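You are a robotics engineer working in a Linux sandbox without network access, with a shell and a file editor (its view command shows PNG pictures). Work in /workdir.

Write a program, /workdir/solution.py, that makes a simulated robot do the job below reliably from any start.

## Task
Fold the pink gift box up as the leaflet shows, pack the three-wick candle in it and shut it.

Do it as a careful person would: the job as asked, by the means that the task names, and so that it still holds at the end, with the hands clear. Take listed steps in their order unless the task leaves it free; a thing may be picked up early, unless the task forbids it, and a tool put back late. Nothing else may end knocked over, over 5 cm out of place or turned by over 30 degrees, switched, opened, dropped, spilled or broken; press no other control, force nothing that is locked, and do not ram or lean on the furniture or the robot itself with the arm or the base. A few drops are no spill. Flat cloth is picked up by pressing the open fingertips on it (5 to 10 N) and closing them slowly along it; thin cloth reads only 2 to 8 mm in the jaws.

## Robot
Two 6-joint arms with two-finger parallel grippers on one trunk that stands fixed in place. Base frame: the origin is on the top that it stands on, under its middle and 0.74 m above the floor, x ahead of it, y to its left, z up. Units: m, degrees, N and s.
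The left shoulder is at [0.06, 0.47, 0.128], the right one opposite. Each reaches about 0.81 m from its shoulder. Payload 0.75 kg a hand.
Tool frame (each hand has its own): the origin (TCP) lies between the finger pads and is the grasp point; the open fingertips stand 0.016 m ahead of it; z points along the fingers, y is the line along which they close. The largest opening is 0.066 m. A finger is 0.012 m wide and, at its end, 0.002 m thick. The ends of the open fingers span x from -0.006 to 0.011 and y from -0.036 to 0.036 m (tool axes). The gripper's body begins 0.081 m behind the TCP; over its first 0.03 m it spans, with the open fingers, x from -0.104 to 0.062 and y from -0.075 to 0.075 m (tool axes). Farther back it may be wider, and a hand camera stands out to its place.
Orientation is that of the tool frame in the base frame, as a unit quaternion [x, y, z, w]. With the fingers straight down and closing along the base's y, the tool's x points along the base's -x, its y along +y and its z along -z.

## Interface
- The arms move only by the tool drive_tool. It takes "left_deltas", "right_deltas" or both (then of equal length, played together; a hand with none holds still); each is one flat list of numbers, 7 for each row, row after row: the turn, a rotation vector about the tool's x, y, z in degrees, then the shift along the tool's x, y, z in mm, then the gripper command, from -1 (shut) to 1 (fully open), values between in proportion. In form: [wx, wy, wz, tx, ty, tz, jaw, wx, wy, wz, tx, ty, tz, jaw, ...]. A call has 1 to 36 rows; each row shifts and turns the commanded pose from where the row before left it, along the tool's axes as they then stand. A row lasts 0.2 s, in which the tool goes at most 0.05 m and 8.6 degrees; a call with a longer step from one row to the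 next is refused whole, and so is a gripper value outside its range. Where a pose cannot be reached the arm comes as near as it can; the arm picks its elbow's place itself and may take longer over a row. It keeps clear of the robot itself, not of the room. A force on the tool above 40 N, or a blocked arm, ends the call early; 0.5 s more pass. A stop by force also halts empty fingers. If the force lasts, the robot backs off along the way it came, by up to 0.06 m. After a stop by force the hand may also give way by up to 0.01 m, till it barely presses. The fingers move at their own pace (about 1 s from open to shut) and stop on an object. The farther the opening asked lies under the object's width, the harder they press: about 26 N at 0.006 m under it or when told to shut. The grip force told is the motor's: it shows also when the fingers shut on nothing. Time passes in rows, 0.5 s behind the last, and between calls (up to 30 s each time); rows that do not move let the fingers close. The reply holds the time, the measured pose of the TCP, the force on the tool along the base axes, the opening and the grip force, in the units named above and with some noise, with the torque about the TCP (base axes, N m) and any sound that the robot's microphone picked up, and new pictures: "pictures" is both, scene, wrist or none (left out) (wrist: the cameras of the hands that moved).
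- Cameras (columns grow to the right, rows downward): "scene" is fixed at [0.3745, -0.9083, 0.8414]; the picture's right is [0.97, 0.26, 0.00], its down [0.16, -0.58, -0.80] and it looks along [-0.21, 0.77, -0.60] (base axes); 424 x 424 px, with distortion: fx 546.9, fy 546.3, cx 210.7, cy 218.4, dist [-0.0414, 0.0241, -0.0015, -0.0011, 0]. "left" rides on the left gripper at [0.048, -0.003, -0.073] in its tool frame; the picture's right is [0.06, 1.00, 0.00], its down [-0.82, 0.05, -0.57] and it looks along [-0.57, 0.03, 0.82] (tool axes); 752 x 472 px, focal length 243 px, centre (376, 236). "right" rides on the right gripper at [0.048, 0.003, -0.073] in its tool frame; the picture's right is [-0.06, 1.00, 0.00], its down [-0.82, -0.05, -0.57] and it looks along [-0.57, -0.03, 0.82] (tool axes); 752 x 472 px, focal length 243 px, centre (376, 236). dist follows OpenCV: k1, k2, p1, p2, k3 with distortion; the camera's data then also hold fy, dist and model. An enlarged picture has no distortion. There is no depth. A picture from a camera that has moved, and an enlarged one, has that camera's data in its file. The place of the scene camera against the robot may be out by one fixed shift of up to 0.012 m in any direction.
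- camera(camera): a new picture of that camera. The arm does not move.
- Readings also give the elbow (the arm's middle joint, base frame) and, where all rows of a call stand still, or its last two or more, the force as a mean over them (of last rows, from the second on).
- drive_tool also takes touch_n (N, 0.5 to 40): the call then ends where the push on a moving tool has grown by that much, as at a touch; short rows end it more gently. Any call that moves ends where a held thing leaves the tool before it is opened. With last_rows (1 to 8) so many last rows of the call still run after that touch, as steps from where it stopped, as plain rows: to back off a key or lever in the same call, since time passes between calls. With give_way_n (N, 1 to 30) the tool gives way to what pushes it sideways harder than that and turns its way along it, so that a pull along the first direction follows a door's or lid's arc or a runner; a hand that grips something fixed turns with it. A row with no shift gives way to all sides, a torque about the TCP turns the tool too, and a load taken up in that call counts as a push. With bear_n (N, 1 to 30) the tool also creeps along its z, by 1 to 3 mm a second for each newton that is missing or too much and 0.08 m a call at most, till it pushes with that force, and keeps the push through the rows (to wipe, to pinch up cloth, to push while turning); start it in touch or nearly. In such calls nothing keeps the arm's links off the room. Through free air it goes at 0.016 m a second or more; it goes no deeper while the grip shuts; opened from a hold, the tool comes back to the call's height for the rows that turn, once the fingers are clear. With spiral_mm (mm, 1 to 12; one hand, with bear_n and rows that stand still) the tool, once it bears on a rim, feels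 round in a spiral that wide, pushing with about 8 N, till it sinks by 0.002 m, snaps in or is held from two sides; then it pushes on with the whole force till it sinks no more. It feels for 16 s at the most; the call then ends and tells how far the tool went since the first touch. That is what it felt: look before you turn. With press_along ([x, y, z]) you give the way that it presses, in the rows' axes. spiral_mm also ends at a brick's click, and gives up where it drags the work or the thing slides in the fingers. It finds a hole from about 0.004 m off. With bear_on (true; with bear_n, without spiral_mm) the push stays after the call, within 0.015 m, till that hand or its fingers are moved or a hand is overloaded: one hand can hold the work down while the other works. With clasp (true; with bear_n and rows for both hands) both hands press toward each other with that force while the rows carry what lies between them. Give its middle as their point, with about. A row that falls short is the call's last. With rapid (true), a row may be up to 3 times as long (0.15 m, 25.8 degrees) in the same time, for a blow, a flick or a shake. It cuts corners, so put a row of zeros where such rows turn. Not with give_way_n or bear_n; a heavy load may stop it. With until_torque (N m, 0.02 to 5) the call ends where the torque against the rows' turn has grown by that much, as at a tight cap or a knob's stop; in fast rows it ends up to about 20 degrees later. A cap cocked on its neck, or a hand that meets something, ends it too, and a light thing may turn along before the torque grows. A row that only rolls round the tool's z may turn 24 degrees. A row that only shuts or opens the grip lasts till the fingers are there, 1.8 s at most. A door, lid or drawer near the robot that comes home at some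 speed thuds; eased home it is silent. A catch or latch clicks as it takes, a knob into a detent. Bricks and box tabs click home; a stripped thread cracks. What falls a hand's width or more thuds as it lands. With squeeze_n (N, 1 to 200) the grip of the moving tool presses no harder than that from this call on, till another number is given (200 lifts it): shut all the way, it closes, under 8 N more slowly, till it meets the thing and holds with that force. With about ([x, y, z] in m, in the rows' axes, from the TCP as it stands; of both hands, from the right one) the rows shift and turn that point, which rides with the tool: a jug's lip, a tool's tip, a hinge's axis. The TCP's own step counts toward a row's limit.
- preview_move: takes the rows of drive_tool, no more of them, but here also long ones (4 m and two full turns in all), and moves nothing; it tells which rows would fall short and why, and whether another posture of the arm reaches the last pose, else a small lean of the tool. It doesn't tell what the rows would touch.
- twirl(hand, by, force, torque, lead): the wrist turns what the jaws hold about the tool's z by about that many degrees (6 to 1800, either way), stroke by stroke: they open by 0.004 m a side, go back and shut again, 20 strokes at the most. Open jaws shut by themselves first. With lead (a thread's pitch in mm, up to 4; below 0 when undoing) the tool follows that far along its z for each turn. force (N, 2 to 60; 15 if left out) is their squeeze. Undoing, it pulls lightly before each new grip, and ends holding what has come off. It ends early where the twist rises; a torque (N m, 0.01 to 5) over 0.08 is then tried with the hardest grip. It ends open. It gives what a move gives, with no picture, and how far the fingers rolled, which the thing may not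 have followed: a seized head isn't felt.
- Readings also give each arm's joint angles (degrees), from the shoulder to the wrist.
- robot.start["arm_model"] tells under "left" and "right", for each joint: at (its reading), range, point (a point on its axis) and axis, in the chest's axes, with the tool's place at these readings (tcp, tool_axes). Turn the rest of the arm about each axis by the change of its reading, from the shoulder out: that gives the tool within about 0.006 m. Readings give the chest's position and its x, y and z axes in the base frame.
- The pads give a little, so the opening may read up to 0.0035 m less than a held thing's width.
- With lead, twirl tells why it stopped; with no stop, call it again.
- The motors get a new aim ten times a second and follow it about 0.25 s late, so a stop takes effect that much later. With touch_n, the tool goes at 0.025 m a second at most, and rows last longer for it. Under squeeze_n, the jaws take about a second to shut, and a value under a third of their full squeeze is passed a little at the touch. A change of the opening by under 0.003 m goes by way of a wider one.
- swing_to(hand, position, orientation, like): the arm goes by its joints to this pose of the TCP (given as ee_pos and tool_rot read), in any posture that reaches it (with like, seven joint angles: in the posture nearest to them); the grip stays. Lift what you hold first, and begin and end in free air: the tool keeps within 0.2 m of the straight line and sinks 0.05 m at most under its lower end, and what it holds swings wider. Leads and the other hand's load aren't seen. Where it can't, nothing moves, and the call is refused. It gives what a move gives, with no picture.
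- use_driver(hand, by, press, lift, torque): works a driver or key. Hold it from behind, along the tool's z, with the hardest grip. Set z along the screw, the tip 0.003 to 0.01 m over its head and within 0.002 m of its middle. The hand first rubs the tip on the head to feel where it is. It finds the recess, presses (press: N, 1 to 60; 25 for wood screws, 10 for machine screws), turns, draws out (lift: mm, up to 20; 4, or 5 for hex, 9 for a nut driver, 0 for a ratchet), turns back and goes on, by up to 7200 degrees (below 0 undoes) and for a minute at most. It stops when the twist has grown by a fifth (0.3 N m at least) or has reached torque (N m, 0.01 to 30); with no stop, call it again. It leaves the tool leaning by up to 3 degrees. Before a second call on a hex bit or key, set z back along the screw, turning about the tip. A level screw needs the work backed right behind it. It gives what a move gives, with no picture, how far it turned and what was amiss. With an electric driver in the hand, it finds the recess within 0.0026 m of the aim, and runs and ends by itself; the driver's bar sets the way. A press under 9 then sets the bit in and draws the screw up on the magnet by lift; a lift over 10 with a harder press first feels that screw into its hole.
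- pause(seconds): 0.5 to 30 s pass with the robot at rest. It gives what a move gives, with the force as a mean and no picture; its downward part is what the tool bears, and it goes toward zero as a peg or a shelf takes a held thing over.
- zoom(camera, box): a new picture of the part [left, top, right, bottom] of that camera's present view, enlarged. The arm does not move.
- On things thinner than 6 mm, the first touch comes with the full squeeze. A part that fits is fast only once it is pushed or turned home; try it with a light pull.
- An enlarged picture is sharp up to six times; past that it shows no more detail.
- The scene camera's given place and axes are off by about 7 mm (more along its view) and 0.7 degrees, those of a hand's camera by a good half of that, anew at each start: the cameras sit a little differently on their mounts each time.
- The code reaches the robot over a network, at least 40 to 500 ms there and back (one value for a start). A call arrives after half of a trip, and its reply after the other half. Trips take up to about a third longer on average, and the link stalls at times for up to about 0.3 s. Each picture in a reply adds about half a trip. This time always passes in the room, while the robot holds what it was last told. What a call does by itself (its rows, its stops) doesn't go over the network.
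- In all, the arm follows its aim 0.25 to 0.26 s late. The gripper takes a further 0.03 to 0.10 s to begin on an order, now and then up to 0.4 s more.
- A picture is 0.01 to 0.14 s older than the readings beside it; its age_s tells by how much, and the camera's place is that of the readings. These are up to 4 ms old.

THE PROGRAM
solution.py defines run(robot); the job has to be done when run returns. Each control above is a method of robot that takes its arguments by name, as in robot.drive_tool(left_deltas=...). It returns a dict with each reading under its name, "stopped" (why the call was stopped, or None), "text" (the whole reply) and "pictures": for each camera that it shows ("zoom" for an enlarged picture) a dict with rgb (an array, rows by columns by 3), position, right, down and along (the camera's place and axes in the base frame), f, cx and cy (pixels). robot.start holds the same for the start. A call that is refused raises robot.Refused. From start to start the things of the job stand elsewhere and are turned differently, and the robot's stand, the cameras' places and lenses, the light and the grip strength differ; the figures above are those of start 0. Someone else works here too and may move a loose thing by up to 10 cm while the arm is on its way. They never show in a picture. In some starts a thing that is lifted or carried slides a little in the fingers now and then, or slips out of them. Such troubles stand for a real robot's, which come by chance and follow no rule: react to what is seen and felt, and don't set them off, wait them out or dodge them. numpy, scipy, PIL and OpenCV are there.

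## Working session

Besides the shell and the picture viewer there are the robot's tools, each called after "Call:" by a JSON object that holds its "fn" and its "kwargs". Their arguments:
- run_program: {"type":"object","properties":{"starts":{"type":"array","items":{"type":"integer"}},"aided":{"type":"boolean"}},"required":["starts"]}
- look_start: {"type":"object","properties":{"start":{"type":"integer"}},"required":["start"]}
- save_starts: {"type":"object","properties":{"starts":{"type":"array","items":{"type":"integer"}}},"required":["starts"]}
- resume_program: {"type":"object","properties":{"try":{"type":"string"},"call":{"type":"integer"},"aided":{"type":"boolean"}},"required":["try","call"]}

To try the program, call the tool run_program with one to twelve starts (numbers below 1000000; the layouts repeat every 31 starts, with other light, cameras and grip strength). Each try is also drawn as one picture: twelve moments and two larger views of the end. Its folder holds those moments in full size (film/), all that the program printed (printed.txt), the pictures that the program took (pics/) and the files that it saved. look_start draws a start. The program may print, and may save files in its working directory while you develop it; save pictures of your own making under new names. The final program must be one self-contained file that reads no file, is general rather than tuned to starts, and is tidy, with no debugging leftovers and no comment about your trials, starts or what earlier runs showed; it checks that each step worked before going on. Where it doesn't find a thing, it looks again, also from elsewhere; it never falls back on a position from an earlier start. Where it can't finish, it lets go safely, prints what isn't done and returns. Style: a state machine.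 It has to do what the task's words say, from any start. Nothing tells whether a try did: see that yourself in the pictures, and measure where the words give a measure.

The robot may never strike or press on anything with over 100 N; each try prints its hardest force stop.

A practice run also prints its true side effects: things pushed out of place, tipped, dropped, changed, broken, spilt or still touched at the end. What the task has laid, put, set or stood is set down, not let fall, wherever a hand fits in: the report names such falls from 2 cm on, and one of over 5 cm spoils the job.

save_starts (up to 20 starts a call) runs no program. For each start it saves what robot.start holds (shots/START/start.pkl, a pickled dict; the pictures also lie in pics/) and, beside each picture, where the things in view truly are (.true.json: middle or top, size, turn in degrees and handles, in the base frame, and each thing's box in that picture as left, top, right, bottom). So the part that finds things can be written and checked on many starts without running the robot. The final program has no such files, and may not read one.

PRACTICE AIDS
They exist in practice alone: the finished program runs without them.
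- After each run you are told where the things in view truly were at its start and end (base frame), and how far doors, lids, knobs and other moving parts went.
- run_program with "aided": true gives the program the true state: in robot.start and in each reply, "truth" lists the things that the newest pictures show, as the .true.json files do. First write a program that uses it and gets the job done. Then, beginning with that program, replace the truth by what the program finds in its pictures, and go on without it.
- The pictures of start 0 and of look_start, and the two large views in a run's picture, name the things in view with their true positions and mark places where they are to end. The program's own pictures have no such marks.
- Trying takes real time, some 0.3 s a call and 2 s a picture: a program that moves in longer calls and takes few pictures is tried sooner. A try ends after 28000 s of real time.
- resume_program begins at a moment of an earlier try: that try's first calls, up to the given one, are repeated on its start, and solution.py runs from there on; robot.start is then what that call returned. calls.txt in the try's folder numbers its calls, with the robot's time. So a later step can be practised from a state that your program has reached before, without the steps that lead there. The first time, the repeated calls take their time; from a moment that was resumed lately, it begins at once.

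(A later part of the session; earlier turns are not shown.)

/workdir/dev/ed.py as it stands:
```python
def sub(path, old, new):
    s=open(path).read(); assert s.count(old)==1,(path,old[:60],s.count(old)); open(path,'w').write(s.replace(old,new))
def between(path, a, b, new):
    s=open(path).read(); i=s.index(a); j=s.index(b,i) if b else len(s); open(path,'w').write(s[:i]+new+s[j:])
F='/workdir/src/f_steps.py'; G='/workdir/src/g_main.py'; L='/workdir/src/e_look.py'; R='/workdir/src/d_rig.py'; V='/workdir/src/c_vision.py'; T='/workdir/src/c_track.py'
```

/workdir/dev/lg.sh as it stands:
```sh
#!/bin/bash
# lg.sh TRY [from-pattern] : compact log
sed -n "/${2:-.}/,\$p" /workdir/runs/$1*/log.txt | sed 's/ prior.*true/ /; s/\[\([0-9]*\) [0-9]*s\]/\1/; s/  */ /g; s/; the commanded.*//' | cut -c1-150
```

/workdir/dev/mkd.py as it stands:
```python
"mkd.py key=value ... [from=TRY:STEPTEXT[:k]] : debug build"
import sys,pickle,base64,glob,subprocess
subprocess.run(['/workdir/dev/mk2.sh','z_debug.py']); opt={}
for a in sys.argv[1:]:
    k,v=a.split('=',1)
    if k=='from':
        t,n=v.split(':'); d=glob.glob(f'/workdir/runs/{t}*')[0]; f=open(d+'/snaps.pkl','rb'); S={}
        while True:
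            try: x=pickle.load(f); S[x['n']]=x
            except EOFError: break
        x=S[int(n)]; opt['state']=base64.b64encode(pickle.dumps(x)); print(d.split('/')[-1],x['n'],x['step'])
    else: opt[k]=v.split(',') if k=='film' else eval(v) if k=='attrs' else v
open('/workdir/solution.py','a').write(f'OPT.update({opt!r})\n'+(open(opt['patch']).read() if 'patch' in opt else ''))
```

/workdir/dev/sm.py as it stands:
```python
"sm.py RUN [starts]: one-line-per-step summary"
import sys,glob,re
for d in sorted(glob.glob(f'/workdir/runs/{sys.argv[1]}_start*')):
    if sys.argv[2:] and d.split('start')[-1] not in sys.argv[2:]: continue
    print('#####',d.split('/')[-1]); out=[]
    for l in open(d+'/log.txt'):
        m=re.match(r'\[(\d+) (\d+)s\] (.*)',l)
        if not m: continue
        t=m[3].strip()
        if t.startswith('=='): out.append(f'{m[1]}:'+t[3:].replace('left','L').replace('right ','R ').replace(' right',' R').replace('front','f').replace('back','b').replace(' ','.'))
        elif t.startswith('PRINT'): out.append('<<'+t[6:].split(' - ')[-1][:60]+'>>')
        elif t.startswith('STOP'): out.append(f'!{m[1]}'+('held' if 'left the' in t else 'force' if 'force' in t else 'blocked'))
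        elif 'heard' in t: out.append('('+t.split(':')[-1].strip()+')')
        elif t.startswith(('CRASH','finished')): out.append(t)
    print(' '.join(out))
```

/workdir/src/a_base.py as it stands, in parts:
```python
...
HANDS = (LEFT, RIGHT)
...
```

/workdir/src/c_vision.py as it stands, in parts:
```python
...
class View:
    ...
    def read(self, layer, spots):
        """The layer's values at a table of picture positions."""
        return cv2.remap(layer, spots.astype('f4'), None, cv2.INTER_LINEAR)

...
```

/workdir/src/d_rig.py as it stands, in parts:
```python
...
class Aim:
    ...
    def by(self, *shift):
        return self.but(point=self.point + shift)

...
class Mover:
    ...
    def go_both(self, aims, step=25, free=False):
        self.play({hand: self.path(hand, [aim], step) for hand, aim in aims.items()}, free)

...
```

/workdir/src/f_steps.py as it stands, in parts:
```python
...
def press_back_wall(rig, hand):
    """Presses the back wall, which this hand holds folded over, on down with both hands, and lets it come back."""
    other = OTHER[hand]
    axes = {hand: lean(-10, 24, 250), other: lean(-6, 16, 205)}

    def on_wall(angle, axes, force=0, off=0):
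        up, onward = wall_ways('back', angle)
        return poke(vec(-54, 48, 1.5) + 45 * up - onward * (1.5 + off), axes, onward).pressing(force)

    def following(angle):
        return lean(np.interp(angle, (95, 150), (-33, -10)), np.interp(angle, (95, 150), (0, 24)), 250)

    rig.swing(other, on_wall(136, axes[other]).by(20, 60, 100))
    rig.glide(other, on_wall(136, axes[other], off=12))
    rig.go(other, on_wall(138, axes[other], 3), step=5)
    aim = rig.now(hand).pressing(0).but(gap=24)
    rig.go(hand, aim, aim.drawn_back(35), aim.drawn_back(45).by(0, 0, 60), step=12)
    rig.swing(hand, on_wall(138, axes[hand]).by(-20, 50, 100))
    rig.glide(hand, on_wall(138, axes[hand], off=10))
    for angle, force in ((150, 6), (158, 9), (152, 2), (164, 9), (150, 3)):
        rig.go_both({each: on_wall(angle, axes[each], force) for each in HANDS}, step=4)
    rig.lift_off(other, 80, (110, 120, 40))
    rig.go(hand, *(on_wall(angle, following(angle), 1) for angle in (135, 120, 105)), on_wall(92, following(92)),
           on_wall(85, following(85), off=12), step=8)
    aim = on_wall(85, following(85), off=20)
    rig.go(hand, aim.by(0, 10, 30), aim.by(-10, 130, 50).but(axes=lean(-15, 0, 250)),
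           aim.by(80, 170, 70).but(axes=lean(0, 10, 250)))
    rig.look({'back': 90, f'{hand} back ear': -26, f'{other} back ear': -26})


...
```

```bash
cd /workdir; python3 dev/sm.py 092; dev/lg.sh 092_start71 | grep -v " \. " | head -50; python3 dev/mkd.py from=088_start62:312 steps=3 "attrs={'most_upright':90}"
```

```text
##### 092_start71
35:push_candle_out 50:push_candle_out 63:park_candle 84:survey_again 97:flip_ear.f <<The candle is packed and the box is shut.>> finished
35 == push_candle_out
38 candle got [132.6, 342.2, -73.4] 34 true ([136.0, 343.0, -73.0], 0.017, 0)
39 SHORT preview_move left hand would fall short: row 1 (row 1: the arm would meet the robot's body; short by 0.023 m and 4.0 degrees; no clear postur
40 SHORT preview_move left hand would fall short: row 1 (row 1: the arm would meet the robot's body; short by 0.014 m and 3.0 degrees; no clear postur
50 candle got [136.2, 308.1, 84.1] 35 true ([139.0, 309.0, -96.0], 0.017, 0)
50 == push_candle_out
53 candle got [135.4, 308.6, 84.0] 34 true ([139.0, 309.0, -96.0], 0.017, 0)
63 candle got [187.0, 304.0, -94.8] 35 true ([190.0, 305.0, -95.0], 0.017, 0)
63 == park_candle
67 candle got [186.6, 304.5, -94.9] 33 true ([190.0, 305.0, -95.0], 0.017, 0)
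69 candle got [186.8, 304.5, -94.9] 33 true ([190.0, 305.0, -95.0], 0.017, 0)
81 candle got [31.3, 249.4, -60.2] 35 true ([33.0, 251.0, 120.0], 0.017, 0)
84 track 3 [174.0, -15.0, 5.0] cpu 0.5 agree 0.75 
 saw | off 
84 == survey_again
97 calib 22 [1 1 1 1 1 1 1 1 1 1 1 1 1 1 1 1 1 1 1 1 1 1] [171.1, -14.5, 5.1] true [174.0, -15.0, 5.0] l [-0. 0.2 -0.2 0.3 1.3 -0. ] [ 0.2 -0.6 -2.1] 
97 == flip_ear front
97 PRINT The candle is packed and the box is shut.
97 finished 
088_start62 312 pack_candle
```

Call:
{"fn": "resume_program", "kwargs": {"try": "088_start62", "call": 312, "aided": true}}

```text
start 62: the program ran to its end; ended at 908 s after 36 calls; force stops 0; side effects: none; picture: runs/093_start62/film.png
truly, at the start (base frame, m): pink gift box middle [0.174, -0.029, 0.002], turned 104.0 degrees; three-wick candle middle [0.165, 0.278, 0.017], turned 38.0 degrees; pink gift box inside top [0.17, -0.03, 0.003], turned 104.0 degrees; pink gift box left front ear middle [0.276, -0.116, 0.002], turned to -0.0 degrees (shut 90.0, open 0.0); pink gift box front wall middle [0.251, -0.01, 0.002], turned to 0.0 degrees (shut 90.0, open 0.0); pink gift box left outer wall middle [0.201, -0.141, 0.002], turned to -0.0 degrees (shut 90.0, open 0.0); pink gift box left wall top middle [0.208, -0.17, 0.002], turned to 0.0 degrees (shut 90.0, open 0.0); pink gift box left inner wall middle [0.215, -0.199, 0.002], turned to 0.0 degrees (shut 90.0, open 0.0); pink gift box right front ear middle [0.225, 0.095, 0.002], turned to -0.0 degrees (shut 90.0, open 0.0); pink gift box left back ear middle [0.122, -0.154, 0.002], turned to 0.0 degrees (shut 90.0, open 0.0); pink gift box right outer wall middle [0.146, 0.082, 0.002], turned to -0.0 degrees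 (shut 90.0, open 0.0); pink gift box back wall middle [0.095, -0.049, 0.002], turned to -0.0 degrees (shut 90.0, open 0.0); pink gift box right wall top middle [0.139, 0.111, 0.002], turned to 0.0 degrees (shut 90.0, open 0.0); pink gift box right inner wall middle [0.132, 0.14, 0.002], turned to 0.0 degrees (shut 90.0, open 0.0); pink gift box right back ear middle [0.071, 0.057, 0.002], turned to 0.0 degrees (shut 90.0, open 0.0); pink gift box left lid wing middle [0.041, -0.161, 0.002], turned to 0.0 degrees (shut 90.0, open 0.0)
truly, at the end (base frame, m): pink gift box middle [0.17, 0.005, 0.002], turned 113.0 degrees; three-wick candle middle [0.241, 0.252, 0.017], turned 90.0 degrees; pink gift box inside top [0.166, 0.003, 0.003], turned 113.0 degrees; pink gift box left inner wall middle [0.238, -0.156, 0.002], turned to 0.0 degrees (shut 90.0, open 0.0); pink gift box left wall top middle [0.226, -0.129, 0.002], turned to -0.0 degrees (shut 90.0, open 0.0); pink gift box right front ear middle [0.201, 0.135, 0.002], turned to 0.3 degrees (shut 90.0, open 0.0); pink gift box left outer wall middle [0.215, -0.101, 0.002], turned to 0.0 degrees (shut 90.0, open 0.0); pink gift box left back ear middle [0.139, -0.126, 0.002], turned to 0.1 degrees (shut 90.0, open 0.0); pink gift box left front ear middle [0.285, -0.064, 0.002], turned to 0.0 degrees (shut 90.0, open 0.0); pink gift box right wall top middle [0.114, 0.138, 0.002], turned to 0.3 degrees (shut 90.0, open 0.0); pink gift box right inner wall middle [0.102, 0.165, 0.002], turned to -0.0 degrees (shut 90.0, open 0.0); pink gift box right outer wall middle [0.125, 0.111, 0.002], turned to 0.2 degrees (shut 90.0, open 0.0); pink gift box front wall middle [0.244, 0.036, 0.002], turned to 0.2 degrees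 (shut 90.0, open 0.0); pink gift box left lid wing middle [0.059, -0.146, 0.002], turned to 0.0 degrees (shut 90.0, open 0.0); pink gift box back wall middle [0.096, -0.027, 0.002], turned to 0.0 degrees (shut 90.0, open 0.0); pink gift box right back ear middle [0.055, 0.074, 0.002], turned to 0.1 degrees (shut 90.0, open 0.0)
truly, parts that move: pink gift box left front ear turns from 90 (shut) to 0 (open) degrees: -0 at the start, -0 to 0.4 on the way, 0 at the end; pink gift box front wall turns from 90 (shut) to 0 (open) degrees: 0 at the start, 0 to 0.2 on the way, 0.2 at the end; pink gift box left outer wall turns from 90 (shut) to 0 (open) degrees: -0 at the start, -0.1 to 0.6 on the way, 0 at the end; pink gift box left wall top turns from 90 (shut) to 0 (open) degrees: 0 at the start, -0.4 to 0.9 on the way, -0 at the end; pink gift box left inner wall turns from 90 (shut) to 0 (open) degrees: 0 at the start, 0 to 0.5 on the way, 0 at the end; pink gift box right front ear turns from 90 (shut) to 0 (open) degrees: -0 at the start, -0 to 0.3 on the way, 0.3 at the end; pink gift box left back ear turns from 90 (shut) to 0 (open) degrees: 0 at the start, 0 to 0.1 on the way, 0.1 at the end; pink gift box right outer wall turns from 90 (shut) to 0 (open) degrees: -0 at the start, -0.1 to 0.5 on the way, 0.2 at the end
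```

```bash
cd /workdir; python3 dev/sm.py 088 61; dev/lg.sh 088_start61 "== raise_wall back" | head -42; for s in 59 68 73; do echo; dev/lg.sh 088_start$s "== raise_wall back" | grep -A14 -m1 press_back_wall | cut -c1-140; done
```

```text
##### 088_start61
0:find_blank 17:find_candle 21:drag_blank 34:park_candle 44:survey_again 57:flip_ear.f 72:raise_wall.f 90:slide_to_b_station 102:flip_ear.b 124:flip_ear.b 139:raise_wall.b 176:fold_ear.L.f 192:fold_ear.L.b 200:fold_ear.R.f 218:fold_ear.R.b 226:right_b_wall.R 234:right_b_wall.R 242:right_b_wall.R 250:right_b_wall.R 258:right_b_wall.R 266:right_b_wall.R 274:right_b_wall.R <<Not done: roll the sides over the ears until their tabs clic>> finished fro=72 Rfear=84 Lfear=85 bac=81 Rbear=80 Lbear=80
139 == raise_wall back
142 . raise_wall:1173 | l g0 e[1,0,-2] F[1,-4,5]
143 . raise_wall:1174 | l g0 e[2,0,-1] F[1,-6,12]
144 . raise_wall:1175 | r g65 e[-1,0,-2] F[-3,1,-5]
144 confirm 0.59 apart 2.3
145 . raise_wall:1176 | r g33 e[1,1,0] F[2,-1,4]
146 . raise_wall:1177 Rbear=35 | r g20 e[1,0,0] F[8,5,-8]
147 . raise_wall:1178 Rbear=48 | r g2 e[0,0,0] F[5,2,0]
148 . raise_wall:1179 | l g0 e[2,1,-6] F[0,1,-8]
149 . raise_wall:1179 | l g0 e[2,0,0] F[2,-12,0]
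150 . raise_wall:1183 bac=112 Rbear=-14 | r g2 e[-4,2,5] F[0,2,2]
151 . raise_wall:1183 bac=136 Rbear=-26 box[205.0, -40.0, 46.0] | r g2 e[2,3,2] F[-6,-2,13]
153 . press_back_wall:1207 | l g0 e[0,-1,0] F[-2,14,1]
154 . press_back_wall:1208 | l g0 e[-3,3,-1] F[1,-18,4]
155 . press_back_wall:1210 Rbear=-8 box[207.0, -39.0, 44.0] | r g24 e[1,1,-4] F[-2,0,-7]
157 . press_back_wall:1212 | r g0 e[-1,-1,-1] F[0,0,4]
158 . press_back_wall:1214 bac=144 Rbear=-14 Lbear=-13 | l g0 e[-6,4,-1] F[-1,-9,11] | r g0 e[-7,2,0] F[-7,-9,16]
159 . press_back_wall:1214 bac=116 Rbear=-3 Lbear=-3 lid=3 Lwin=2 box[240.0, -7.0, 42.0] | l g0 e[3,9,-13] F[0,-2,8] | r g0 e[-12,7,-15] F[-4,-5,2]
160 . press_back_wall:1214 bac=101 box[253.0, 5.0, 51.0] | l g0 e[0,4,-9] F[0,5,-5] | r g0 e[-6,4,-9] F[5,5,-4]
161 . press_back_wall:1214 bac=99 box[256.0, 10.0, 54.0] | l g0 e[1,8,-8] F[-1,-7,17] | r g0 e[-12,8,-15] F[-4,-5,2]
162 . press_back_wall:1214 bac=94 box[260.0, 13.0, 55.0] | l g0 e[0,5,-9] F[0,3,-7] | r g0 e[-3,4,-9] F[5,8,-4]
163 . press_back_wall:1215 | l g0 e[0,2,-6] F[0,2,-8]
164 . press_back_wall:1215 box[264.0, 37.0, 41.0] | l g0 e[0,1,0] F[1,-11,1]
165 . press_back_wall:1216 bac=82 | r g0 e[1,0,-1] F[3,10,-2]
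166 . press_back_wall:1219 | r g0 e[0,0,0] F[-9,-6,-3]
169 . press_back_wall:1221 | l g44 e[0,0,-3] F[5,-6,-2] | r g48 e[-1,1,-5] F[3,3,-4]
170 track 3 [265.0, 38.0, 41.0] cpu 36.0 None 
 saw None | off None
173 . press_back_wall:1221 | l g66 e[-1,3,-4] F[-4,2,-6] | r g66 e[0,-1,-1] F[-5,-3,-5]
176 track 3 [265.0, 38.0, 41.0] cpu 71.1 agree 0.68 
 saw bac=83 tuc=-0 Lbear=-3 Lwin=2 Rbear=-3 Rwin=-0 | off 
176 == fold_ear left front
178 . hold:1245 | r g66 e[-1,2,-8] F[-10,-11,-5]
178 confirm 0.66 apart 2.5
179 . hold:1246 | r g45 e[-1,0,-4] F[1,2,4]
180 . hold:1247 fro=88 bac=80 | r g2 e[-1,-2,-10] F[15,17,-1]
181 . hold:1254 bac=77 box[216.0, -1.0, 1.0] | r g2 e[0,1,-6] F[7,10,-3]
182 . hold:1255 fro=90 box[214.0, -5.0, 1.0] | r g2 e[-2,4,-7] F[1,1,5]
183 . hold:1256 | l g66 e[-1,1,-6] F[2,-1,-7]
184 track 2 [213.0, -5.0, 1.0] cpu 1.4 agree 0.62 
 saw fro=90 bac=80 | off bac=4
186 . fold_ear:1284 | l g0 e[0,0,0] F[3,-2,6]

142 . press_back_wall:1207 | l g0 e[1,0,-1] F[-2,14,1]
143 . press_back_wall:1208 | l g0 e[-2,3,-2] F[0,-16,2]
144 . press_back_wall:1210 Rbear=-8 | r g24 e[1,1,-4] F[-2,-1,-6]
146 . press_back_wall:1212 | r g0 e[-1,-1,1] F[4,2,5]
147 . press_back_wall:1214 bac=144 Lbear=-12 Rbear=-13 | l g0 e[-5,3,0] F[-1,-8,12] | r g0 e[-7,1,-1] F[-8,-8,14]
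148 . press_back_wall:1214 bac=148 Lbear=-22 Rbear=-23 | l g0 e[-6,4,3] F[0,-13,21] | r g0 e[-9,2,1] F[-12,-13,22]
149 . press_back_wall:1214 Lbear=-28 Rbear=-28 | l g0 e[-3,2,1] F[-2,14,-1] | r g0 e[-5,2,-1] F[4,6,3]
150 . press_back_wall:1214 bac=151 Lbear=-33 Rbear=-34 | l g0 e[-6,2,4] F[0,-8,19] | r g0 e[-7,2,4] F[-9,-9,23]
151 . press_back_wall:1214 bac=147 | l g0 e[-2,3,-2] F[-1,9,-3] | r g0 e[-4,2,-4] F[4,8,0]
152 . press_back_wall:1215 Lbear=-27 Rbear=-27 | l g0 e[0,0,-7] F[0,2,-7]
153 . press_back_wall:1215 Lbear=-25 Rbear=-25 | l g0 e[-2,0,1] F[1,-10,1]
154 . press_back_wall:1216 bac=88 Lbear=-17 Rbear=-14 box[226.0, -31.0, 48.0] | r g0 e[0,3,-1] F[4,10,-2]
155 . press_back_wall:1219 | r g0 e[-1,-2,0] F[-10,-7,-3]
158 . press_back_wall:1221 | l g66 e[0,1,-4] F[2,-1,-5] | r g66 e[0,1,-3] F[6,4,-1]
159 track 3 [226.0, -31.0, 48.0] cpu 5.3 agree 0.77 

184 . press_back_wall:1207 | l g0 e[1,0,-1] F[-2,14,1]
185 . press_back_wall:1208 | l g0 e[-3,2,-2] F[1,-13,1]
186 . press_back_wall:1210 Rbear=-6 | r g24 e[0,3,-4] F[-1,1,-7]
188 . press_back_wall:1212 | r g0 e[0,1,-1] F[2,-2,4]
189 . press_back_wall:1214 Lbear=-11 bac=144 Rbear=-12 | l g0 e[-5,3,-1] F[-1,-9,13] | r g0 e[-6,3,0] F[-9,-9,17]
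190 . press_back_wall:1214 Lbear=-22 bac=148 Rbear=-23 | l g0 e[-6,3,2] F[-1,-12,20] | r g0 e[-8,4,3] F[-12,-12,23]
191 . press_back_wall:1214 Lbear=-30 Rbear=-30 | l g0 e[-2,4,-1] F[-3,11,-2] | r g0 e[-3,3,-1] F[0,0,4]
192 . press_back_wall:1214 Lbear=-36 bac=152 Rbear=-36 box[218.0, -44.0, 44.0] | l g0 e[-4,3,3] F[0,-5,18] | r g0 e[-5,3,4] F[-10,-10,26]
193 . press_back_wall:1214 Lbear=-39 bac=148 Rbear=-39 | l g0 e[-1,3,-1] F[0,6,-2] | r g0 e[-1,3,-3] F[4,9,0]
194 . press_back_wall:1215 Lbear=-32 Rbear=-32 | l g0 e[-1,2,-7] F[1,1,-8]
195 . press_back_wall:1215 Lbear=-28 Rbear=-28 | l g0 e[-1,-1,0] F[1,-11,0]
196 . press_back_wall:1216 Lbear=-19 bac=88 Rbear=-17 box[222.0, -38.0, 46.0] | r g0 e[2,-1,0] F[4,9,-5]
197 . press_back_wall:1219 | r g0 e[1,0,0] F[-9,-5,-3]
200 . press_back_wall:1221 | l g66 e[1,1,-4] F[4,-3,-4] | r g66 e[0,0,-2] F[3,4,0]
201 track 3 [222.0, -38.0, 46.0] cpu 5.8 agree 0.76 

141 . press_back_wall:1207 | l g0 e[1,-2,0] F[-3,14,0]
142 . press_back_wall:1208 | l g0 e[-3,2,1] F[1,-17,5]
143 . press_back_wall:1210 Rbear=-9 Lbear=-6 | r g24 e[1,1,-4] F[0,1,-7]
145 . press_back_wall:1212 | r g0 e[0,0,0] F[1,0,6]
146 . press_back_wall:1214 Rbear=-17 bac=145 Lbear=-15 | l g0 e[-4,4,2] F[-2,-8,14] | r g0 e[-7,3,-2] F[-8,-13,15]
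147 . press_back_wall:1214 Rbear=-28 bac=150 Lbear=-28 | l g0 e[-5,4,4] F[-1,-12,19] | r g0 e[-9,3,0] F[-11,-14,24]
148 . press_back_wall:1214 Rbear=-37 Lbear=-37 box[213.0, -41.0, 46.0] | l g0 e[-3,2,3] F[-2,14,-1] | r g0 e[-5,3,-3] F[-2,-2,-2]
149 . press_back_wall:1214 Rbear=-39 bac=153 Lbear=-39 box[214.0, -39.0, 46.0] | l g0 e[-5,1,5] F[1,-13,18] | r g0 e[-7,3,3] F[-11,-11,22]
150 . press_back_wall:1214 Rbear=-46 bac=150 Lbear=-46 | l g0 e[-2,2,1] F[-1,10,-4] | r g0 e[-2,3,-5] F[6,8,-1]
151 . press_back_wall:1215 Rbear=-37 bac=149 Lbear=-37 | l g0 e[0,1,-7] F[0,4,-7]
152 . press_back_wall:1215 Rbear=-35 Lbear=-35 | l g0 e[-2,0,-2] F[1,-12,1]
153 . press_back_wall:1216 Rbear=-23 bac=90 Lbear=-23 box[218.0, -33.0, 48.0] | r g0 e[2,-1,1] F[5,10,-5]
154 . press_back_wall:1219 | r g0 e[1,2,-1] F[-9,-6,-2]
157 . press_back_wall:1221 | l g66 e[0,1,-3] F[4,-1,-2] | r g66 e[0,1,-5] F[2,3,-5]
158 track 3 [218.0, -33.0, 48.0] cpu 5.4 agree 0.72 
```

```bash
cd /workdir; python3 - <<'E'
exec(open('dev/ed.py').read())
sub(F,"""    for angle, force in ((150, 6), (158, 9), (152, 2), (164, 9), (150, 3)):
        rig.go_both({each: on_wall(angle, axes[each], force) for each in HANDS}, step=4)
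""","""    for angle, force in ((150, 6), (158, 10), (152, 2), (164, 10), (150, 3)):
        rig.go_both({hand: on_wall(angle, axes[hand], force).by(-.45 * force, 0, 0),
                     other: on_wall(angle, axes[other], force)}, step=4)
""")
E
python3 dev/mkd.py
```

```text
(no output)
```

Call:
{"fn": "run_program", "kwargs": {"starts": [93,94,95,96,97,98,103,110,112,115,122,123], "aided": true}}

```text
start 93: the program ran to its end; ended at 1075 s after 448 calls; force stops 0; side effects: none; picture: runs/094_start93/film.png
truly, at the start (base frame, m): pink gift box middle [0.174, -0.029, 0.002], turned 104.0 degrees; three-wick candle middle [0.165, 0.278, 0.017], turned 38.0 degrees; pink gift box inside top [0.17, -0.03, 0.003], turned 104.0 degrees; pink gift box left front ear middle [0.276, -0.116, 0.002], turned to -0.0 degrees (shut 90.0, open 0.0); pink gift box front wall middle [0.251, -0.01, 0.002], turned to 0.0 degrees (shut 90.0, open 0.0); pink gift box left outer wall middle [0.201, -0.141, 0.002], turned to -0.0 degrees (shut 90.0, open 0.0); pink gift box left wall top middle [0.208, -0.17, 0.002], turned to 0.0 degrees (shut 90.0, open 0.0); pink gift box left inner wall middle [0.215, -0.199, 0.002], turned to 0.0 degrees (shut 90.0, open 0.0); pink gift box right front ear middle [0.225, 0.095, 0.002], turned to -0.0 degrees (shut 90.0, open 0.0); pink gift box left back ear middle [0.122, -0.154, 0.002], turned to 0.0 degrees (shut 90.0, open 0.0); pink gift box back wall middle [0.095, -0.049, 0.002], turned to -0.0 degrees (shut 90.0, open 0.0); pink gift box right outer wall middle [0.146, 0.082, 0.002], turned to -0.0 degrees (shut 90.0, open 0.0); pink gift box right inner wall middle [0.132, 0.14, 0.002],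 turned to 0.0 degrees (shut 90.0, open 0.0); pink gift box right back ear middle [0.071, 0.057, 0.002], turned to 0.0 degrees (shut 90.0, open 0.0); pink gift box left lid wing middle [0.041, -0.161, 0.002], turned to 0.0 degrees (shut 90.0, open 0.0); pink gift box lid middle [0.019, -0.067, 0.002], turned to -0.0 degrees (shut 90.0, open 0.0)
truly, at the end (base frame, m): pink gift box middle [0.218, -0.003, 0.001], turned 90.0 degrees; pink gift box left wall top middle [0.219, -0.089, 0.055], turned to 88.8 degrees (shut 90.0, open 0.0); pink gift box right wall top middle [0.218, 0.082, 0.055], turned to 87.3 degrees (shut 90.0, open 0.0); pink gift box left outer wall middle [0.219, -0.092, 0.028], turned to 89.5 degrees (shut 90.0, open 0.0); pink gift box left lid wing middle [0.219, -0.081, 0.033], turned to 88.8 degrees (shut 90.0, open 0.0); pink gift box left inner wall middle [0.219, -0.085, 0.029], turned to 90.5 degrees (shut 90.0, open 0.0); pink gift box right outer wall middle [0.218, 0.085, 0.028], turned to 89.5 degrees (shut 90.0, open 0.0); pink gift box right inner wall middle [0.218, 0.078, 0.029], turned to 91.9 degrees (shut 90.0, open 0.0); pink gift box lid middle [0.218, -0.003, 0.052], turned to 91.1 degrees (shut 90.0, open 0.0); pink gift box front wall middle [0.273, -0.003, 0.028], turned to 89.0 degrees (shut 90.0, open 0.0); pink gift box tuck flap middle [0.27, -0.003, 0.027], turned to 88.4 degrees (shut 90.0, open 0.0); pink gift box back wall middle [0.165, -0.004, 0.028], turned to 91.4 degrees (shut 90.0, open 0.0)
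truly, parts that move: pink gift box left front ear turns from 90 (shut) to 0 (open) degrees: -0 at the start, -25.5 to 165.1 on the way, 89.5 at the end; pink gift box front wall turns from 90 (shut) to 0 (open) degrees: 0 at the start, 0 to 137.5 on the way, 89 at the end; pink gift box left outer wall turns from 90 (shut) to 0 (open) degrees: -0 at the start, -0.1 to 90.5 on the way, 89.5 at the end; pink gift box left wall top turns from 90 (shut) to 0 (open) degrees: 0 at the start, 0 to 92 on the way, 88.8 at the end; pink gift box left inner wall turns from 90 (shut) to 0 (open) degrees: 0 at the start, -0.1 to 109 on the way, 90.5 at the end; pink gift box right front ear turns from 90 (shut) to 0 (open) degrees: -0 at the start, -1.9 to 168.9 on the way, 89.5 at the end; pink gift box left back ear turns from 90 (shut) to 0 (open) degrees: 0 at the start, -25.4 to 159 on the way, 89.5 at the end; pink gift box back wall turns from 90 (shut) to 0 (open) degrees: -0 at the start, -0 to 147.6 on the way, 91.4 at the end

start 94: the program ran to its end; ended at 949 s after 406 calls; force stops 0; side effects: none; picture: runs/094_start94/film.png
truly, at the start (base frame, m): pink gift box middle [0.188, -0.005, 0.002], turned 81.0 degrees; three-wick candle middle [0.121, 0.293, 0.017], turned -174.0 degrees; pink gift box inside top [0.184, -0.004, 0.003], turned 81.0 degrees; pink gift box front wall middle [0.267, -0.018, 0.002], turned to 0.0 degrees (shut 90.0, open 0.0); pink gift box right front ear middle [0.284, 0.089, 0.002], turned to -0.0 degrees (shut 90.0, open 0.0); pink gift box right outer wall middle [0.207, 0.109, 0.002], turned to -0.0 degrees (shut 90.0, open 0.0); pink gift box left front ear middle [0.248, -0.125, 0.002],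 turned to -0.0 degrees (shut 90.0, open 0.0); pink gift box right wall top middle [0.211, 0.138, 0.002], turned to 0.0 degrees (shut 90.0, open 0.0); pink gift box left outer wall middle [0.169, -0.118, 0.002], turned to -0.0 degrees (shut 90.0, open 0.0); pink gift box right inner wall middle [0.216, 0.167, 0.002], turned to 0.0 degrees (shut 90.0, open 0.0); pink gift box back wall middle [0.108, 0.009, 0.002], turned to -0.0 degrees (shut 90.0, open 0.0); pink gift box right back ear middle [0.127, 0.115, 0.002], turned to 0.0 degrees (shut 90.0, open 0.0); pink gift box left wall top middle [0.164, -0.148, 0.002], turned to 0.0 degrees (shut 90.0, open 0.0); pink gift box left back ear middle [0.092, -0.099, 0.002], turned to 0.0 degrees (shut 90.0, open 0.0); pink gift box left inner wall middle [0.159, -0.176, 0.002], turned to 0.0 degrees (shut 90.0, open 0.0); pink gift box lid middle [0.03, 0.022, 0.002], turned to -0.0 degrees (shut 90.0, open 0.0)
truly, at the end (base frame, m): pink gift box middle [0.211, -0.006, 0.001], turned 90.0 degrees; pink gift box left wall top middle [0.211, -0.091, 0.054], turned to 91.1 degrees (shut 90.0, open 0.0); pink gift box right wall top middle [0.211, 0.079, 0.055], turned to 88.7 degrees (shut 90.0, open 0.0); pink gift box left outer wall middle [0.211, -0.094, 0.028], turned to 89.5 degrees (shut 90.0, open 0.0); pink gift box left lid wing middle [0.211, -0.083, 0.033], turned to 88.8 degrees (shut 90.0, open 0.0); pink gift box left inner wall middle [0.211, -0.087, 0.028], turned to 88.1 degrees (shut 90.0, open 0.0); pink gift box right front ear middle [0.242, 0.079, 0.027], turned to 89.5 degrees (shut 90.0, open 0.0); pink gift box right outer wall middle [0.211, 0.083, 0.028], turned to 89.5 degrees (shut 90.0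, open 0.0); pink gift box right lid wing middle [0.211, 0.072, 0.033], turned to 88.8 degrees (shut 90.0, open 0.0); pink gift box right inner wall middle [0.211, 0.076, 0.029], turned to 90.6 degrees (shut 90.0, open 0.0); pink gift box lid middle [0.211, -0.006, 0.052], turned to 91.1 degrees (shut 90.0, open 0.0); pink gift box front wall middle [0.266, -0.006, 0.028], turned to 89.0 degrees (shut 90.0, open 0.0); pink gift box tuck flap middle [0.263, -0.006, 0.027], turned to 88.4 degrees (shut 90.0, open 0.0); pink gift box back wall middle [0.158, -0.006, 0.028], turned to 91.4 degrees (shut 90.0, open 0.0)
truly, parts that move: pink gift box front wall turns from 90 (shut) to 0 (open) degrees: 0 at the start, 0 to 137.9 on the way, 89 at the end; pink gift box right front ear turns from 90 (shut) to 0 (open) degrees: -0 at the start, -2.2 to 165.7 on the way, 89.5 at the end; pink gift box right outer wall turns from 90 (shut) to 0 (open) degrees: -0 at the start, -0.1 to 90.5 on the way, 89.5 at the end; pink gift box left front ear turns from 90 (shut) to 0 (open) degrees: -0 at the start, -25.8 to 167.1 on the way, 89.5 at the end; pink gift box right wall top turns from 90 (shut) to 0 (open) degrees: 0 at the start, 0 to 98.9 on the way, 88.7 at the end; pink gift box left outer wall turns from 90 (shut) to 0 (open) degrees: -0 at the start, -0.1 to 90.5 on the way, 89.5 at the end; pink gift box right inner wall turns from 90 (shut) to 0 (open) degrees: 0 at the start, -0.1 to 109.8 on the way, 90.6 at the end; pink gift box back wall turns from 90 (shut) to 0 (open) degrees: -0 at the start, -0 to 151.6 on the way, 91.4 at the end

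start 95: the program ran to its end; ended at 712 s after 298 calls; force stops 0; side effects: none; picture: runs/094_start95/film.png
truly, at the start (base frame, m): pink gift box middle [0.148, 0.005, 0.002], turned 113.0 degrees; three-wick candle middle [0.073, 0.298, 0.017], turned -142.0 degrees; pink gift box inside top [0.144, 0.003, 0.003], turned 113.0 degrees; pink gift box left inner wall middle [0.215, -0.156, 0.002], turned to 0.0 degrees (shut 90.0, open 0.0); pink gift box left wall top middle [0.204, -0.129, 0.002], turned to 0.0 degrees (shut 90.0, open 0.0)
truly, at the end (base frame, m): pink gift box middle [0.213, -0.006, 0.002], turned 90.0 degrees; three-wick candle middle [0.073, 0.298, 0.017], turned -142.0 degrees; pink gift box inside top [0.209, -0.006, 0.003], turned 90.0 degrees; pink gift box left lid wing middle [0.154, -0.102, 0.108], turned to 0.5 degrees (shut 90.0, open 0.0); pink gift box right inner wall middle [0.213, 0.163, 0.022], turned to -0.6 degrees (shut 90.0, open 0.0); pink gift box right lid wing middle [0.154, 0.09, 0.108], turned to 0.1 degrees (shut 90.0, open 0.0); pink gift box left wall top middle [0.213, -0.092, 0.055], turned to 89.6 degrees (shut 90.0, open 0.0); pink gift box right wall top middle [0.213, 0.138, 0.007], turned to 27.9 degrees (shut 90.0, open 0.0); pink gift box left outer wall middle [0.213, -0.095, 0.028], turned to 89.4 degrees (shut 90.0, open 0.0); pink gift box left inner wall middle [0.213, -0.088, 0.029], turned to 89.7 degrees (shut 90.0, open 0.0); pink gift box right front ear middle [0.245, 0.084, 0.027], turned to 75.9 degrees (shut 90.0, open 0.0); pink gift box left back ear middle [0.181, -0.091, 0.028], turned to 89.4 degrees (shut 90.0, open 0.0); pink gift box right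 outer wall middle [0.213, 0.109, 0.003], turned to 4.0 degrees (shut 90.0, open 0.0); pink gift box right back ear middle [0.181, 0.083, 0.028], turned to 79.6 degrees (shut 90.0, open 0.0); pink gift box tuck flap middle [0.151, -0.006, 0.182], turned to -0.0 degrees (shut 90.0, open 0.0); pink gift box lid middle [0.154, -0.006, 0.107], turned to 0.2 degrees (shut 90.0, open 0.0)
truly, parts that move: pink gift box left inner wall turns from 90 (shut) to 0 (open) degrees: 0 at the start, 0 to 106 on the way, 89.7 at the end; pink gift box left wall top turns from 90 (shut) to 0 (open) degrees: 0 at the start, 0 to 99.2 on the way, 89.6 at the end; pink gift box right front ear turns from 90 (shut) to 0 (open) degrees: -0 at the start, -1.4 to 165.9 on the way, 75.9 at the end; pink gift box front wall turns from 90 (shut) to 0 (open) degrees: 0 at the start, -0.2 to 136.8 on the way, 89.2 at the end; pink gift box right wall top turns from 90 (shut) to 0 (open) degrees: 0 at the start, 0 to 34.3 on the way, 27.9 at the end; pink gift box right outer wall turns from 90 (shut) to 0 (open) degrees: -0 at the start, -0.9 to 17.2 on the way, 4 at the end; pink gift box right inner wall turns from 90 (shut) to 0 (open) degrees: 0 at the start, -0.9 to 11 on the way, -0.6 at the end; pink gift box right back ear turns from 90 (shut) to 0 (open) degrees: 0 at the start, -51.5 to 156.8 on the way, 79.6 at the end

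start 96: the program ran to its end; ended at 879 s after 405 calls; force stops 0; side effects: none; picture: runs/094_start96/film.png
truly, at the start (base frame, m): pink gift box middle [0.131, 0.004, 0.002], turned 99.0 degrees; three-wick candle middle [0.195, 0.259, 0.017], turned -40.0 degrees; pink gift box inside top [0.127, 0.004, 0.003], turned 99.0 degrees; pink gift box left inner wall middle [0.159, -0.167, 0.002], turned to 0.0 degrees (shut 90.0, open 0.0); pink gift box right front ear middle [0.192, 0.124, 0.002], turned to -0.0 degrees (shut 90.0, open 0.0); pink gift box right inner wall middle [0.103, 0.176, 0.002], turned to 0.0 degrees (shut 90.0, open 0.0)
truly, at the end (base frame, m): pink gift box middle [0.219, -0.006, 0.001], turned 89.0 degrees; pink gift box left wall top middle [0.218, -0.091, 0.055], turned to 89.0 degrees (shut 90.0, open 0.0); pink gift box right wall top middle [0.22, 0.08, 0.055], turned to 89.1 degrees (shut 90.0, open 0.0); pink gift box left front ear middle [0.249, -0.091, 0.027], turned to 89.5 degrees (shut 90.0, open 0.0); pink gift box left outer wall middle [0.218, -0.094, 0.028], turned to 89.5 degrees (shut 90.0, open 0.0); pink gift box right outer wall middle [0.22, 0.083, 0.028], turned to 89.5 degrees (shut 90.0, open 0.0); pink gift box left lid wing middle [0.218, -0.083, 0.033], turned to 88.8 degrees (shut 90.0, open 0.0); pink gift box left inner wall middle [0.218, -0.087, 0.029], turned to 90.3 degrees (shut 90.0, open 0.0); pink gift box right lid wing middle [0.22, 0.072, 0.033], turned to 88.8 degrees (shut 90.0, open 0.0); pink gift box right inner wall middle [0.22, 0.076, 0.029], turned to 90.1 degrees (shut 90.0, open 0.0); pink gift box lid middle [0.219, -0.006, 0.052], turned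 to 91.1 degrees (shut 90.0, open 0.0); pink gift box front wall middle [0.273, -0.006, 0.028], turned to 89.0 degrees (shut 90.0, open 0.0); pink gift box tuck flap middle [0.27, -0.006, 0.027], turned to 88.4 degrees (shut 90.0, open 0.0); pink gift box back wall middle [0.166, -0.005, 0.028], turned to 91.4 degrees (shut 90.0, open 0.0)
truly, parts that move: pink gift box left inner wall turns from 90 (shut) to 0 (open) degrees: 0 at the start, -0.1 to 109.1 on the way, 90.3 at the end; pink gift box right front ear turns from 90 (shut) to 0 (open) degrees: -0 at the start, -1.5 to 169.3 on the way, 89.5 at the end; pink gift box right inner wall turns from 90 (shut) to 0 (open) degrees: 0 at the start, 0 to 109.1 on the way, 90.1 at the end; pink gift box right wall top turns from 90 (shut) to 0 (open) degrees: 0 at the start, 0 to 99.3 on the way, 89.1 at the end; pink gift box right outer wall turns from 90 (shut) to 0 (open) degrees: -0 at the start, -0.5 to 90.5 on the way, 89.5 at the end; pink gift box front wall turns from 90 (shut) to 0 (open) degrees: 0 at the start, 0 to 137.1 on the way, 89 at the end; pink gift box right back ear turns from 90 (shut) to 0 (open) degrees: 0 at the start, -44 to 156.1 on the way, 89.5 at the end; pink gift box back wall turns from 90 (shut) to 0 (open) degrees: -0 at the start, -0 to 152.1 on the way, 91.4 at the end

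start 97: the program ran to its end; ended at 886 s after 404 calls; force stops 0; side effects: none; picture: runs/094_start97/film.png
truly, at the start (base frame, m): pink gift box middle [0.222, -0.018, 0.002], turned 64.0 degrees; three-wick candle middle [0.203, 0.263, 0.017], turned -61.0 degrees; pink gift box inside top [0.219, -0.017, 0.003], turned 64.0 degrees; pink gift box front wall middle [0.294, -0.053, 0.002], turned to 0.0 degrees (shut 90.0, open 0.0); pink gift box right front ear middle [0.341, 0.045, 0.002], turned to -0.0 degrees (shut 90.0, open 0.0); pink gift box right outer wall middle [0.272, 0.085, 0.002], turned to -0.0 degrees (shut 90.0, open 0.0); pink gift box left front ear middle [0.246, -0.151, 0.002], turned to -0.0 degrees (shut 90.0, open 0.0); pink gift box right wall top middle [0.285, 0.112, 0.002], turned to 0.0 degrees (shut 90.0, open 0.0); pink gift box back wall middle [0.15, 0.017, 0.002], turned to -0.0 degrees (shut 90.0, open 0.0); pink gift box left outer wall middle [0.172, -0.122, 0.002], turned to -0.0 degrees (shut 90.0, open 0.0); pink gift box right back ear middle [0.198, 0.114, 0.002], turned to 0.0 degrees (shut 90.0, open 0.0); pink gift box right inner wall middle [0.298, 0.138, 0.002], turned to 0.0 degrees (shut 90.0, open 0.0); pink gift box left wall top middle [0.159, -0.149, 0.002], turned to 0.0 degrees (shut 90.0, open 0.0); pink gift box left back ear middle [0.104, -0.081, 0.002], turned to 0.0 degrees (shut 90.0, open 0.0); pink gift box left inner wall middle [0.146, -0.175, 0.002], turned to 0.0 degrees (shut 90.0, open 0.0); pink gift box lid middle [0.079, 0.051, 0.002], turned to -0.0 degrees (shut 90.0, open 0.0)
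truly, at the end (base frame, m): pink gift box middle [0.216, -0.006, 0.001], turned 90.0 degrees; pink gift box left wall top middle [0.215, -0.092, 0.055], turned to 89.4 degrees (shut 90.0, open 0.0); pink gift box right wall top middle [0.216, 0.079, 0.055], turned to 89.0 degrees (shut 90.0, open 0.0); pink gift box left outer wall middle [0.215, -0.095, 0.028], turned to 89.5 degrees (shut 90.0, open 0.0); pink gift box left lid wing middle [0.215, -0.084, 0.033], turned to 88.8 degrees (shut 90.0, open 0.0); pink gift box left inner wall middle [0.215, -0.088, 0.029], turned to 89.8 degrees (shut 90.0, open 0.0); pink gift box right front ear middle [0.247, 0.079, 0.027], turned to 89.5 degrees (shut 90.0, open 0.0); pink gift box right outer wall middle [0.216, 0.082, 0.028], turned to 89.5 degrees (shut 90.0, open 0.0); pink gift box right lid wing middle [0.216, 0.071, 0.033], turned to 88.8 degrees (shut 90.0, open 0.0); pink gift box right inner wall middle [0.216, 0.075, 0.029], turned to 90.3 degrees (shut 90.0, open 0.0); pink gift box lid middle [0.215, -0.006, 0.052], turned to 91.1 degrees (shut 90.0, open 0.0); pink gift box front wall middle [0.27, -0.007, 0.028], turned to 89.0 degrees (shut 90.0, open 0.0); pink gift box tuck flap middle [0.267, -0.007, 0.027], turned to 88.4 degrees (shut 90.0, open 0.0); pink gift box back wall middle [0.162, -0.006, 0.028], turned to 91.4 degrees (shut 90.0, open 0.0)
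truly, parts that move: pink gift box front wall turns from 90 (shut) to 0 (open) degrees: 0 at the start, -0.1 to 137.1 on the way, 89 at the end; pink gift box right front ear turns from 90 (shut) to 0 (open) degrees: -0 at the start, -1.7 to 167.4 on the way, 89.5 at the end; pink gift box right outer wall turns from 90 (shut) to 0 (open) degrees: -0 at the start, -0.3 to 90.5 on the way, 89.5 at the end; pink gift box left front ear turns from 90 (shut) to 0 (open) degrees: -0 at the start, -26.1 to 162.8 on the way, 89.5 at the end; pink gift box right wall top turns from 90 (shut) to 0 (open) degrees: 0 at the start, 0 to 99 on the way, 89 at the end; pink gift box back wall turns from 90 (shut) to 0 (open) degrees: -0 at the start, -0 to 149.6 on the way, 91.4 at the end; pink gift box left outer wall turns from 90 (shut) to 0 (open) degrees: -0 at the start, -0.1 to 90.5 on the way, 89.5 at the end; pink gift box right back ear turns from 90 (shut) to 0 (open) degrees: 0 at the start, -29.7 to 155 on the way, 89.5 at the end

start 98: the program ran to its end; ended at 893 s after 408 calls; force stops 0; side effects: none; picture: runs/094_start98/film.png
truly, at the start (base frame, m): pink gift box middle [0.183, 0.041, 0.002], turned 54.0 degrees; three-wick candle middle [0.11, 0.261, 0.019], turned -103.0 degrees; pink gift box inside top [0.18, 0.043, 0.003], turned 54.0 degrees; pink gift box front wall middle [0.248, -0.006, 0.002], turned to 0.0 degrees (shut 90.0, open 0.0); pink gift box right front ear middle [0.311, 0.082, 0.002], turned to 0.0 degrees (shut 90.0, open 0.0); pink gift box right outer wall middle [0.251, 0.134, 0.002], turned to 0.0 degrees (shut 90.0, open 0.0); pink gift box right wall top middle [0.268, 0.158, 0.002],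 turned to -0.0 degrees (shut 90.0, open 0.0); pink gift box left front ear middle [0.184, -0.093, 0.002], turned to 0.0 degrees (shut 90.0, open 0.0); pink gift box right inner wall middle [0.285, 0.182, 0.002], turned to -0.0 degrees (shut 90.0, open 0.0); pink gift box left outer wall middle [0.116, -0.052, 0.002], turned to -0.0 degrees (shut 90.0, open 0.0); pink gift box back wall middle [0.118, 0.088, 0.002], turned to -0.0 degrees (shut 90.0, open 0.0); pink gift box right back ear middle [0.183, 0.175, 0.002], turned to 0.0 degrees (shut 90.0, open 0.0); pink gift box left wall top middle [0.098, -0.077, 0.002], turned to -0.0 degrees (shut 90.0, open 0.0); pink gift box left back ear middle [0.056, -0.001, 0.002], turned to -0.0 degrees (shut 90.0, open 0.0); pink gift box left inner wall middle [0.081, -0.1, 0.002], turned to -0.0 degrees (shut 90.0, open 0.0); pink gift box lid middle [0.054, 0.134, 0.002], turned to -0.0 degrees (shut 90.0, open 0.0)
truly, at the end (base frame, m): pink gift box middle [0.21, -0.01, 0.001], turned 90.0 degrees; pink gift box left wall top middle [0.21, -0.096, 0.055], turned to 88.9 degrees (shut 90.0, open 0.0); pink gift box right wall top middle [0.209, 0.075, 0.054], turned to 90.2 degrees (shut 90.0, open 0.0); pink gift box left outer wall middle [0.21, -0.099, 0.028], turned to 89.5 degrees (shut 90.0, open 0.0); pink gift box left lid wing middle [0.21, -0.088, 0.033], turned to 88.8 degrees (shut 90.0, open 0.0); pink gift box left inner wall middle [0.21, -0.092, 0.029], turned to 90.3 degrees (shut 90.0, open 0.0); pink gift box right front ear middle [0.24, 0.075, 0.027], turned to 89.5 degrees (shut 90.0, open 0.0); pink gift box right outer wall middle [0.209, 0.078, 0.028], turned to 89.5 degrees (shut 90.0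, open 0.0); pink gift box right lid wing middle [0.209, 0.067, 0.033], turned to 88.8 degrees (shut 90.0, open 0.0); pink gift box right inner wall middle [0.209, 0.071, 0.028], turned to 89.1 degrees (shut 90.0, open 0.0); pink gift box lid middle [0.21, -0.01, 0.052], turned to 91.1 degrees (shut 90.0, open 0.0); pink gift box front wall middle [0.264, -0.01, 0.028], turned to 89.0 degrees (shut 90.0, open 0.0); pink gift box tuck flap middle [0.261, -0.01, 0.027], turned to 88.4 degrees (shut 90.0, open 0.0); pink gift box back wall middle [0.156, -0.011, 0.028], turned to 91.4 degrees (shut 90.0, open 0.0)
truly, parts that move: pink gift box front wall turns from 90 (shut) to 0 (open) degrees: 0 at the start, 0 to 137.6 on the way, 89 at the end; pink gift box right front ear turns from 90 (shut) to 0 (open) degrees: 0 at the start, -2 to 168 on the way, 89.5 at the end; pink gift box right outer wall turns from 90 (shut) to 0 (open) degrees: 0 at the start, -0.8 to 90.5 on the way, 89.5 at the end; pink gift box right wall top turns from 90 (shut) to 0 (open) degrees: -0 at the start, -0 to 98.4 on the way, 90.2 at the end; pink gift box left front ear turns from 90 (shut) to 0 (open) degrees: 0 at the start, -25.9 to 166.1 on the way, 89.5 at the end; pink gift box right inner wall turns from 90 (shut) to 0 (open) degrees: -0 at the start, -0 to 109 on the way, 89.1 at the end; pink gift box left outer wall turns from 90 (shut) to 0 (open) degrees: -0 at the start, -0.1 to 90.5 on the way, 89.5 at the end; pink gift box back wall turns from 90 (shut) to 0 (open) degrees: -0 at the start, -0 to 151.9 on the way, 91.4 at the end

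start 103: the program ran to its end; ended at 859 s after 398 calls; force stops 0; side effects: none; picture: runs/094_start103/film.png
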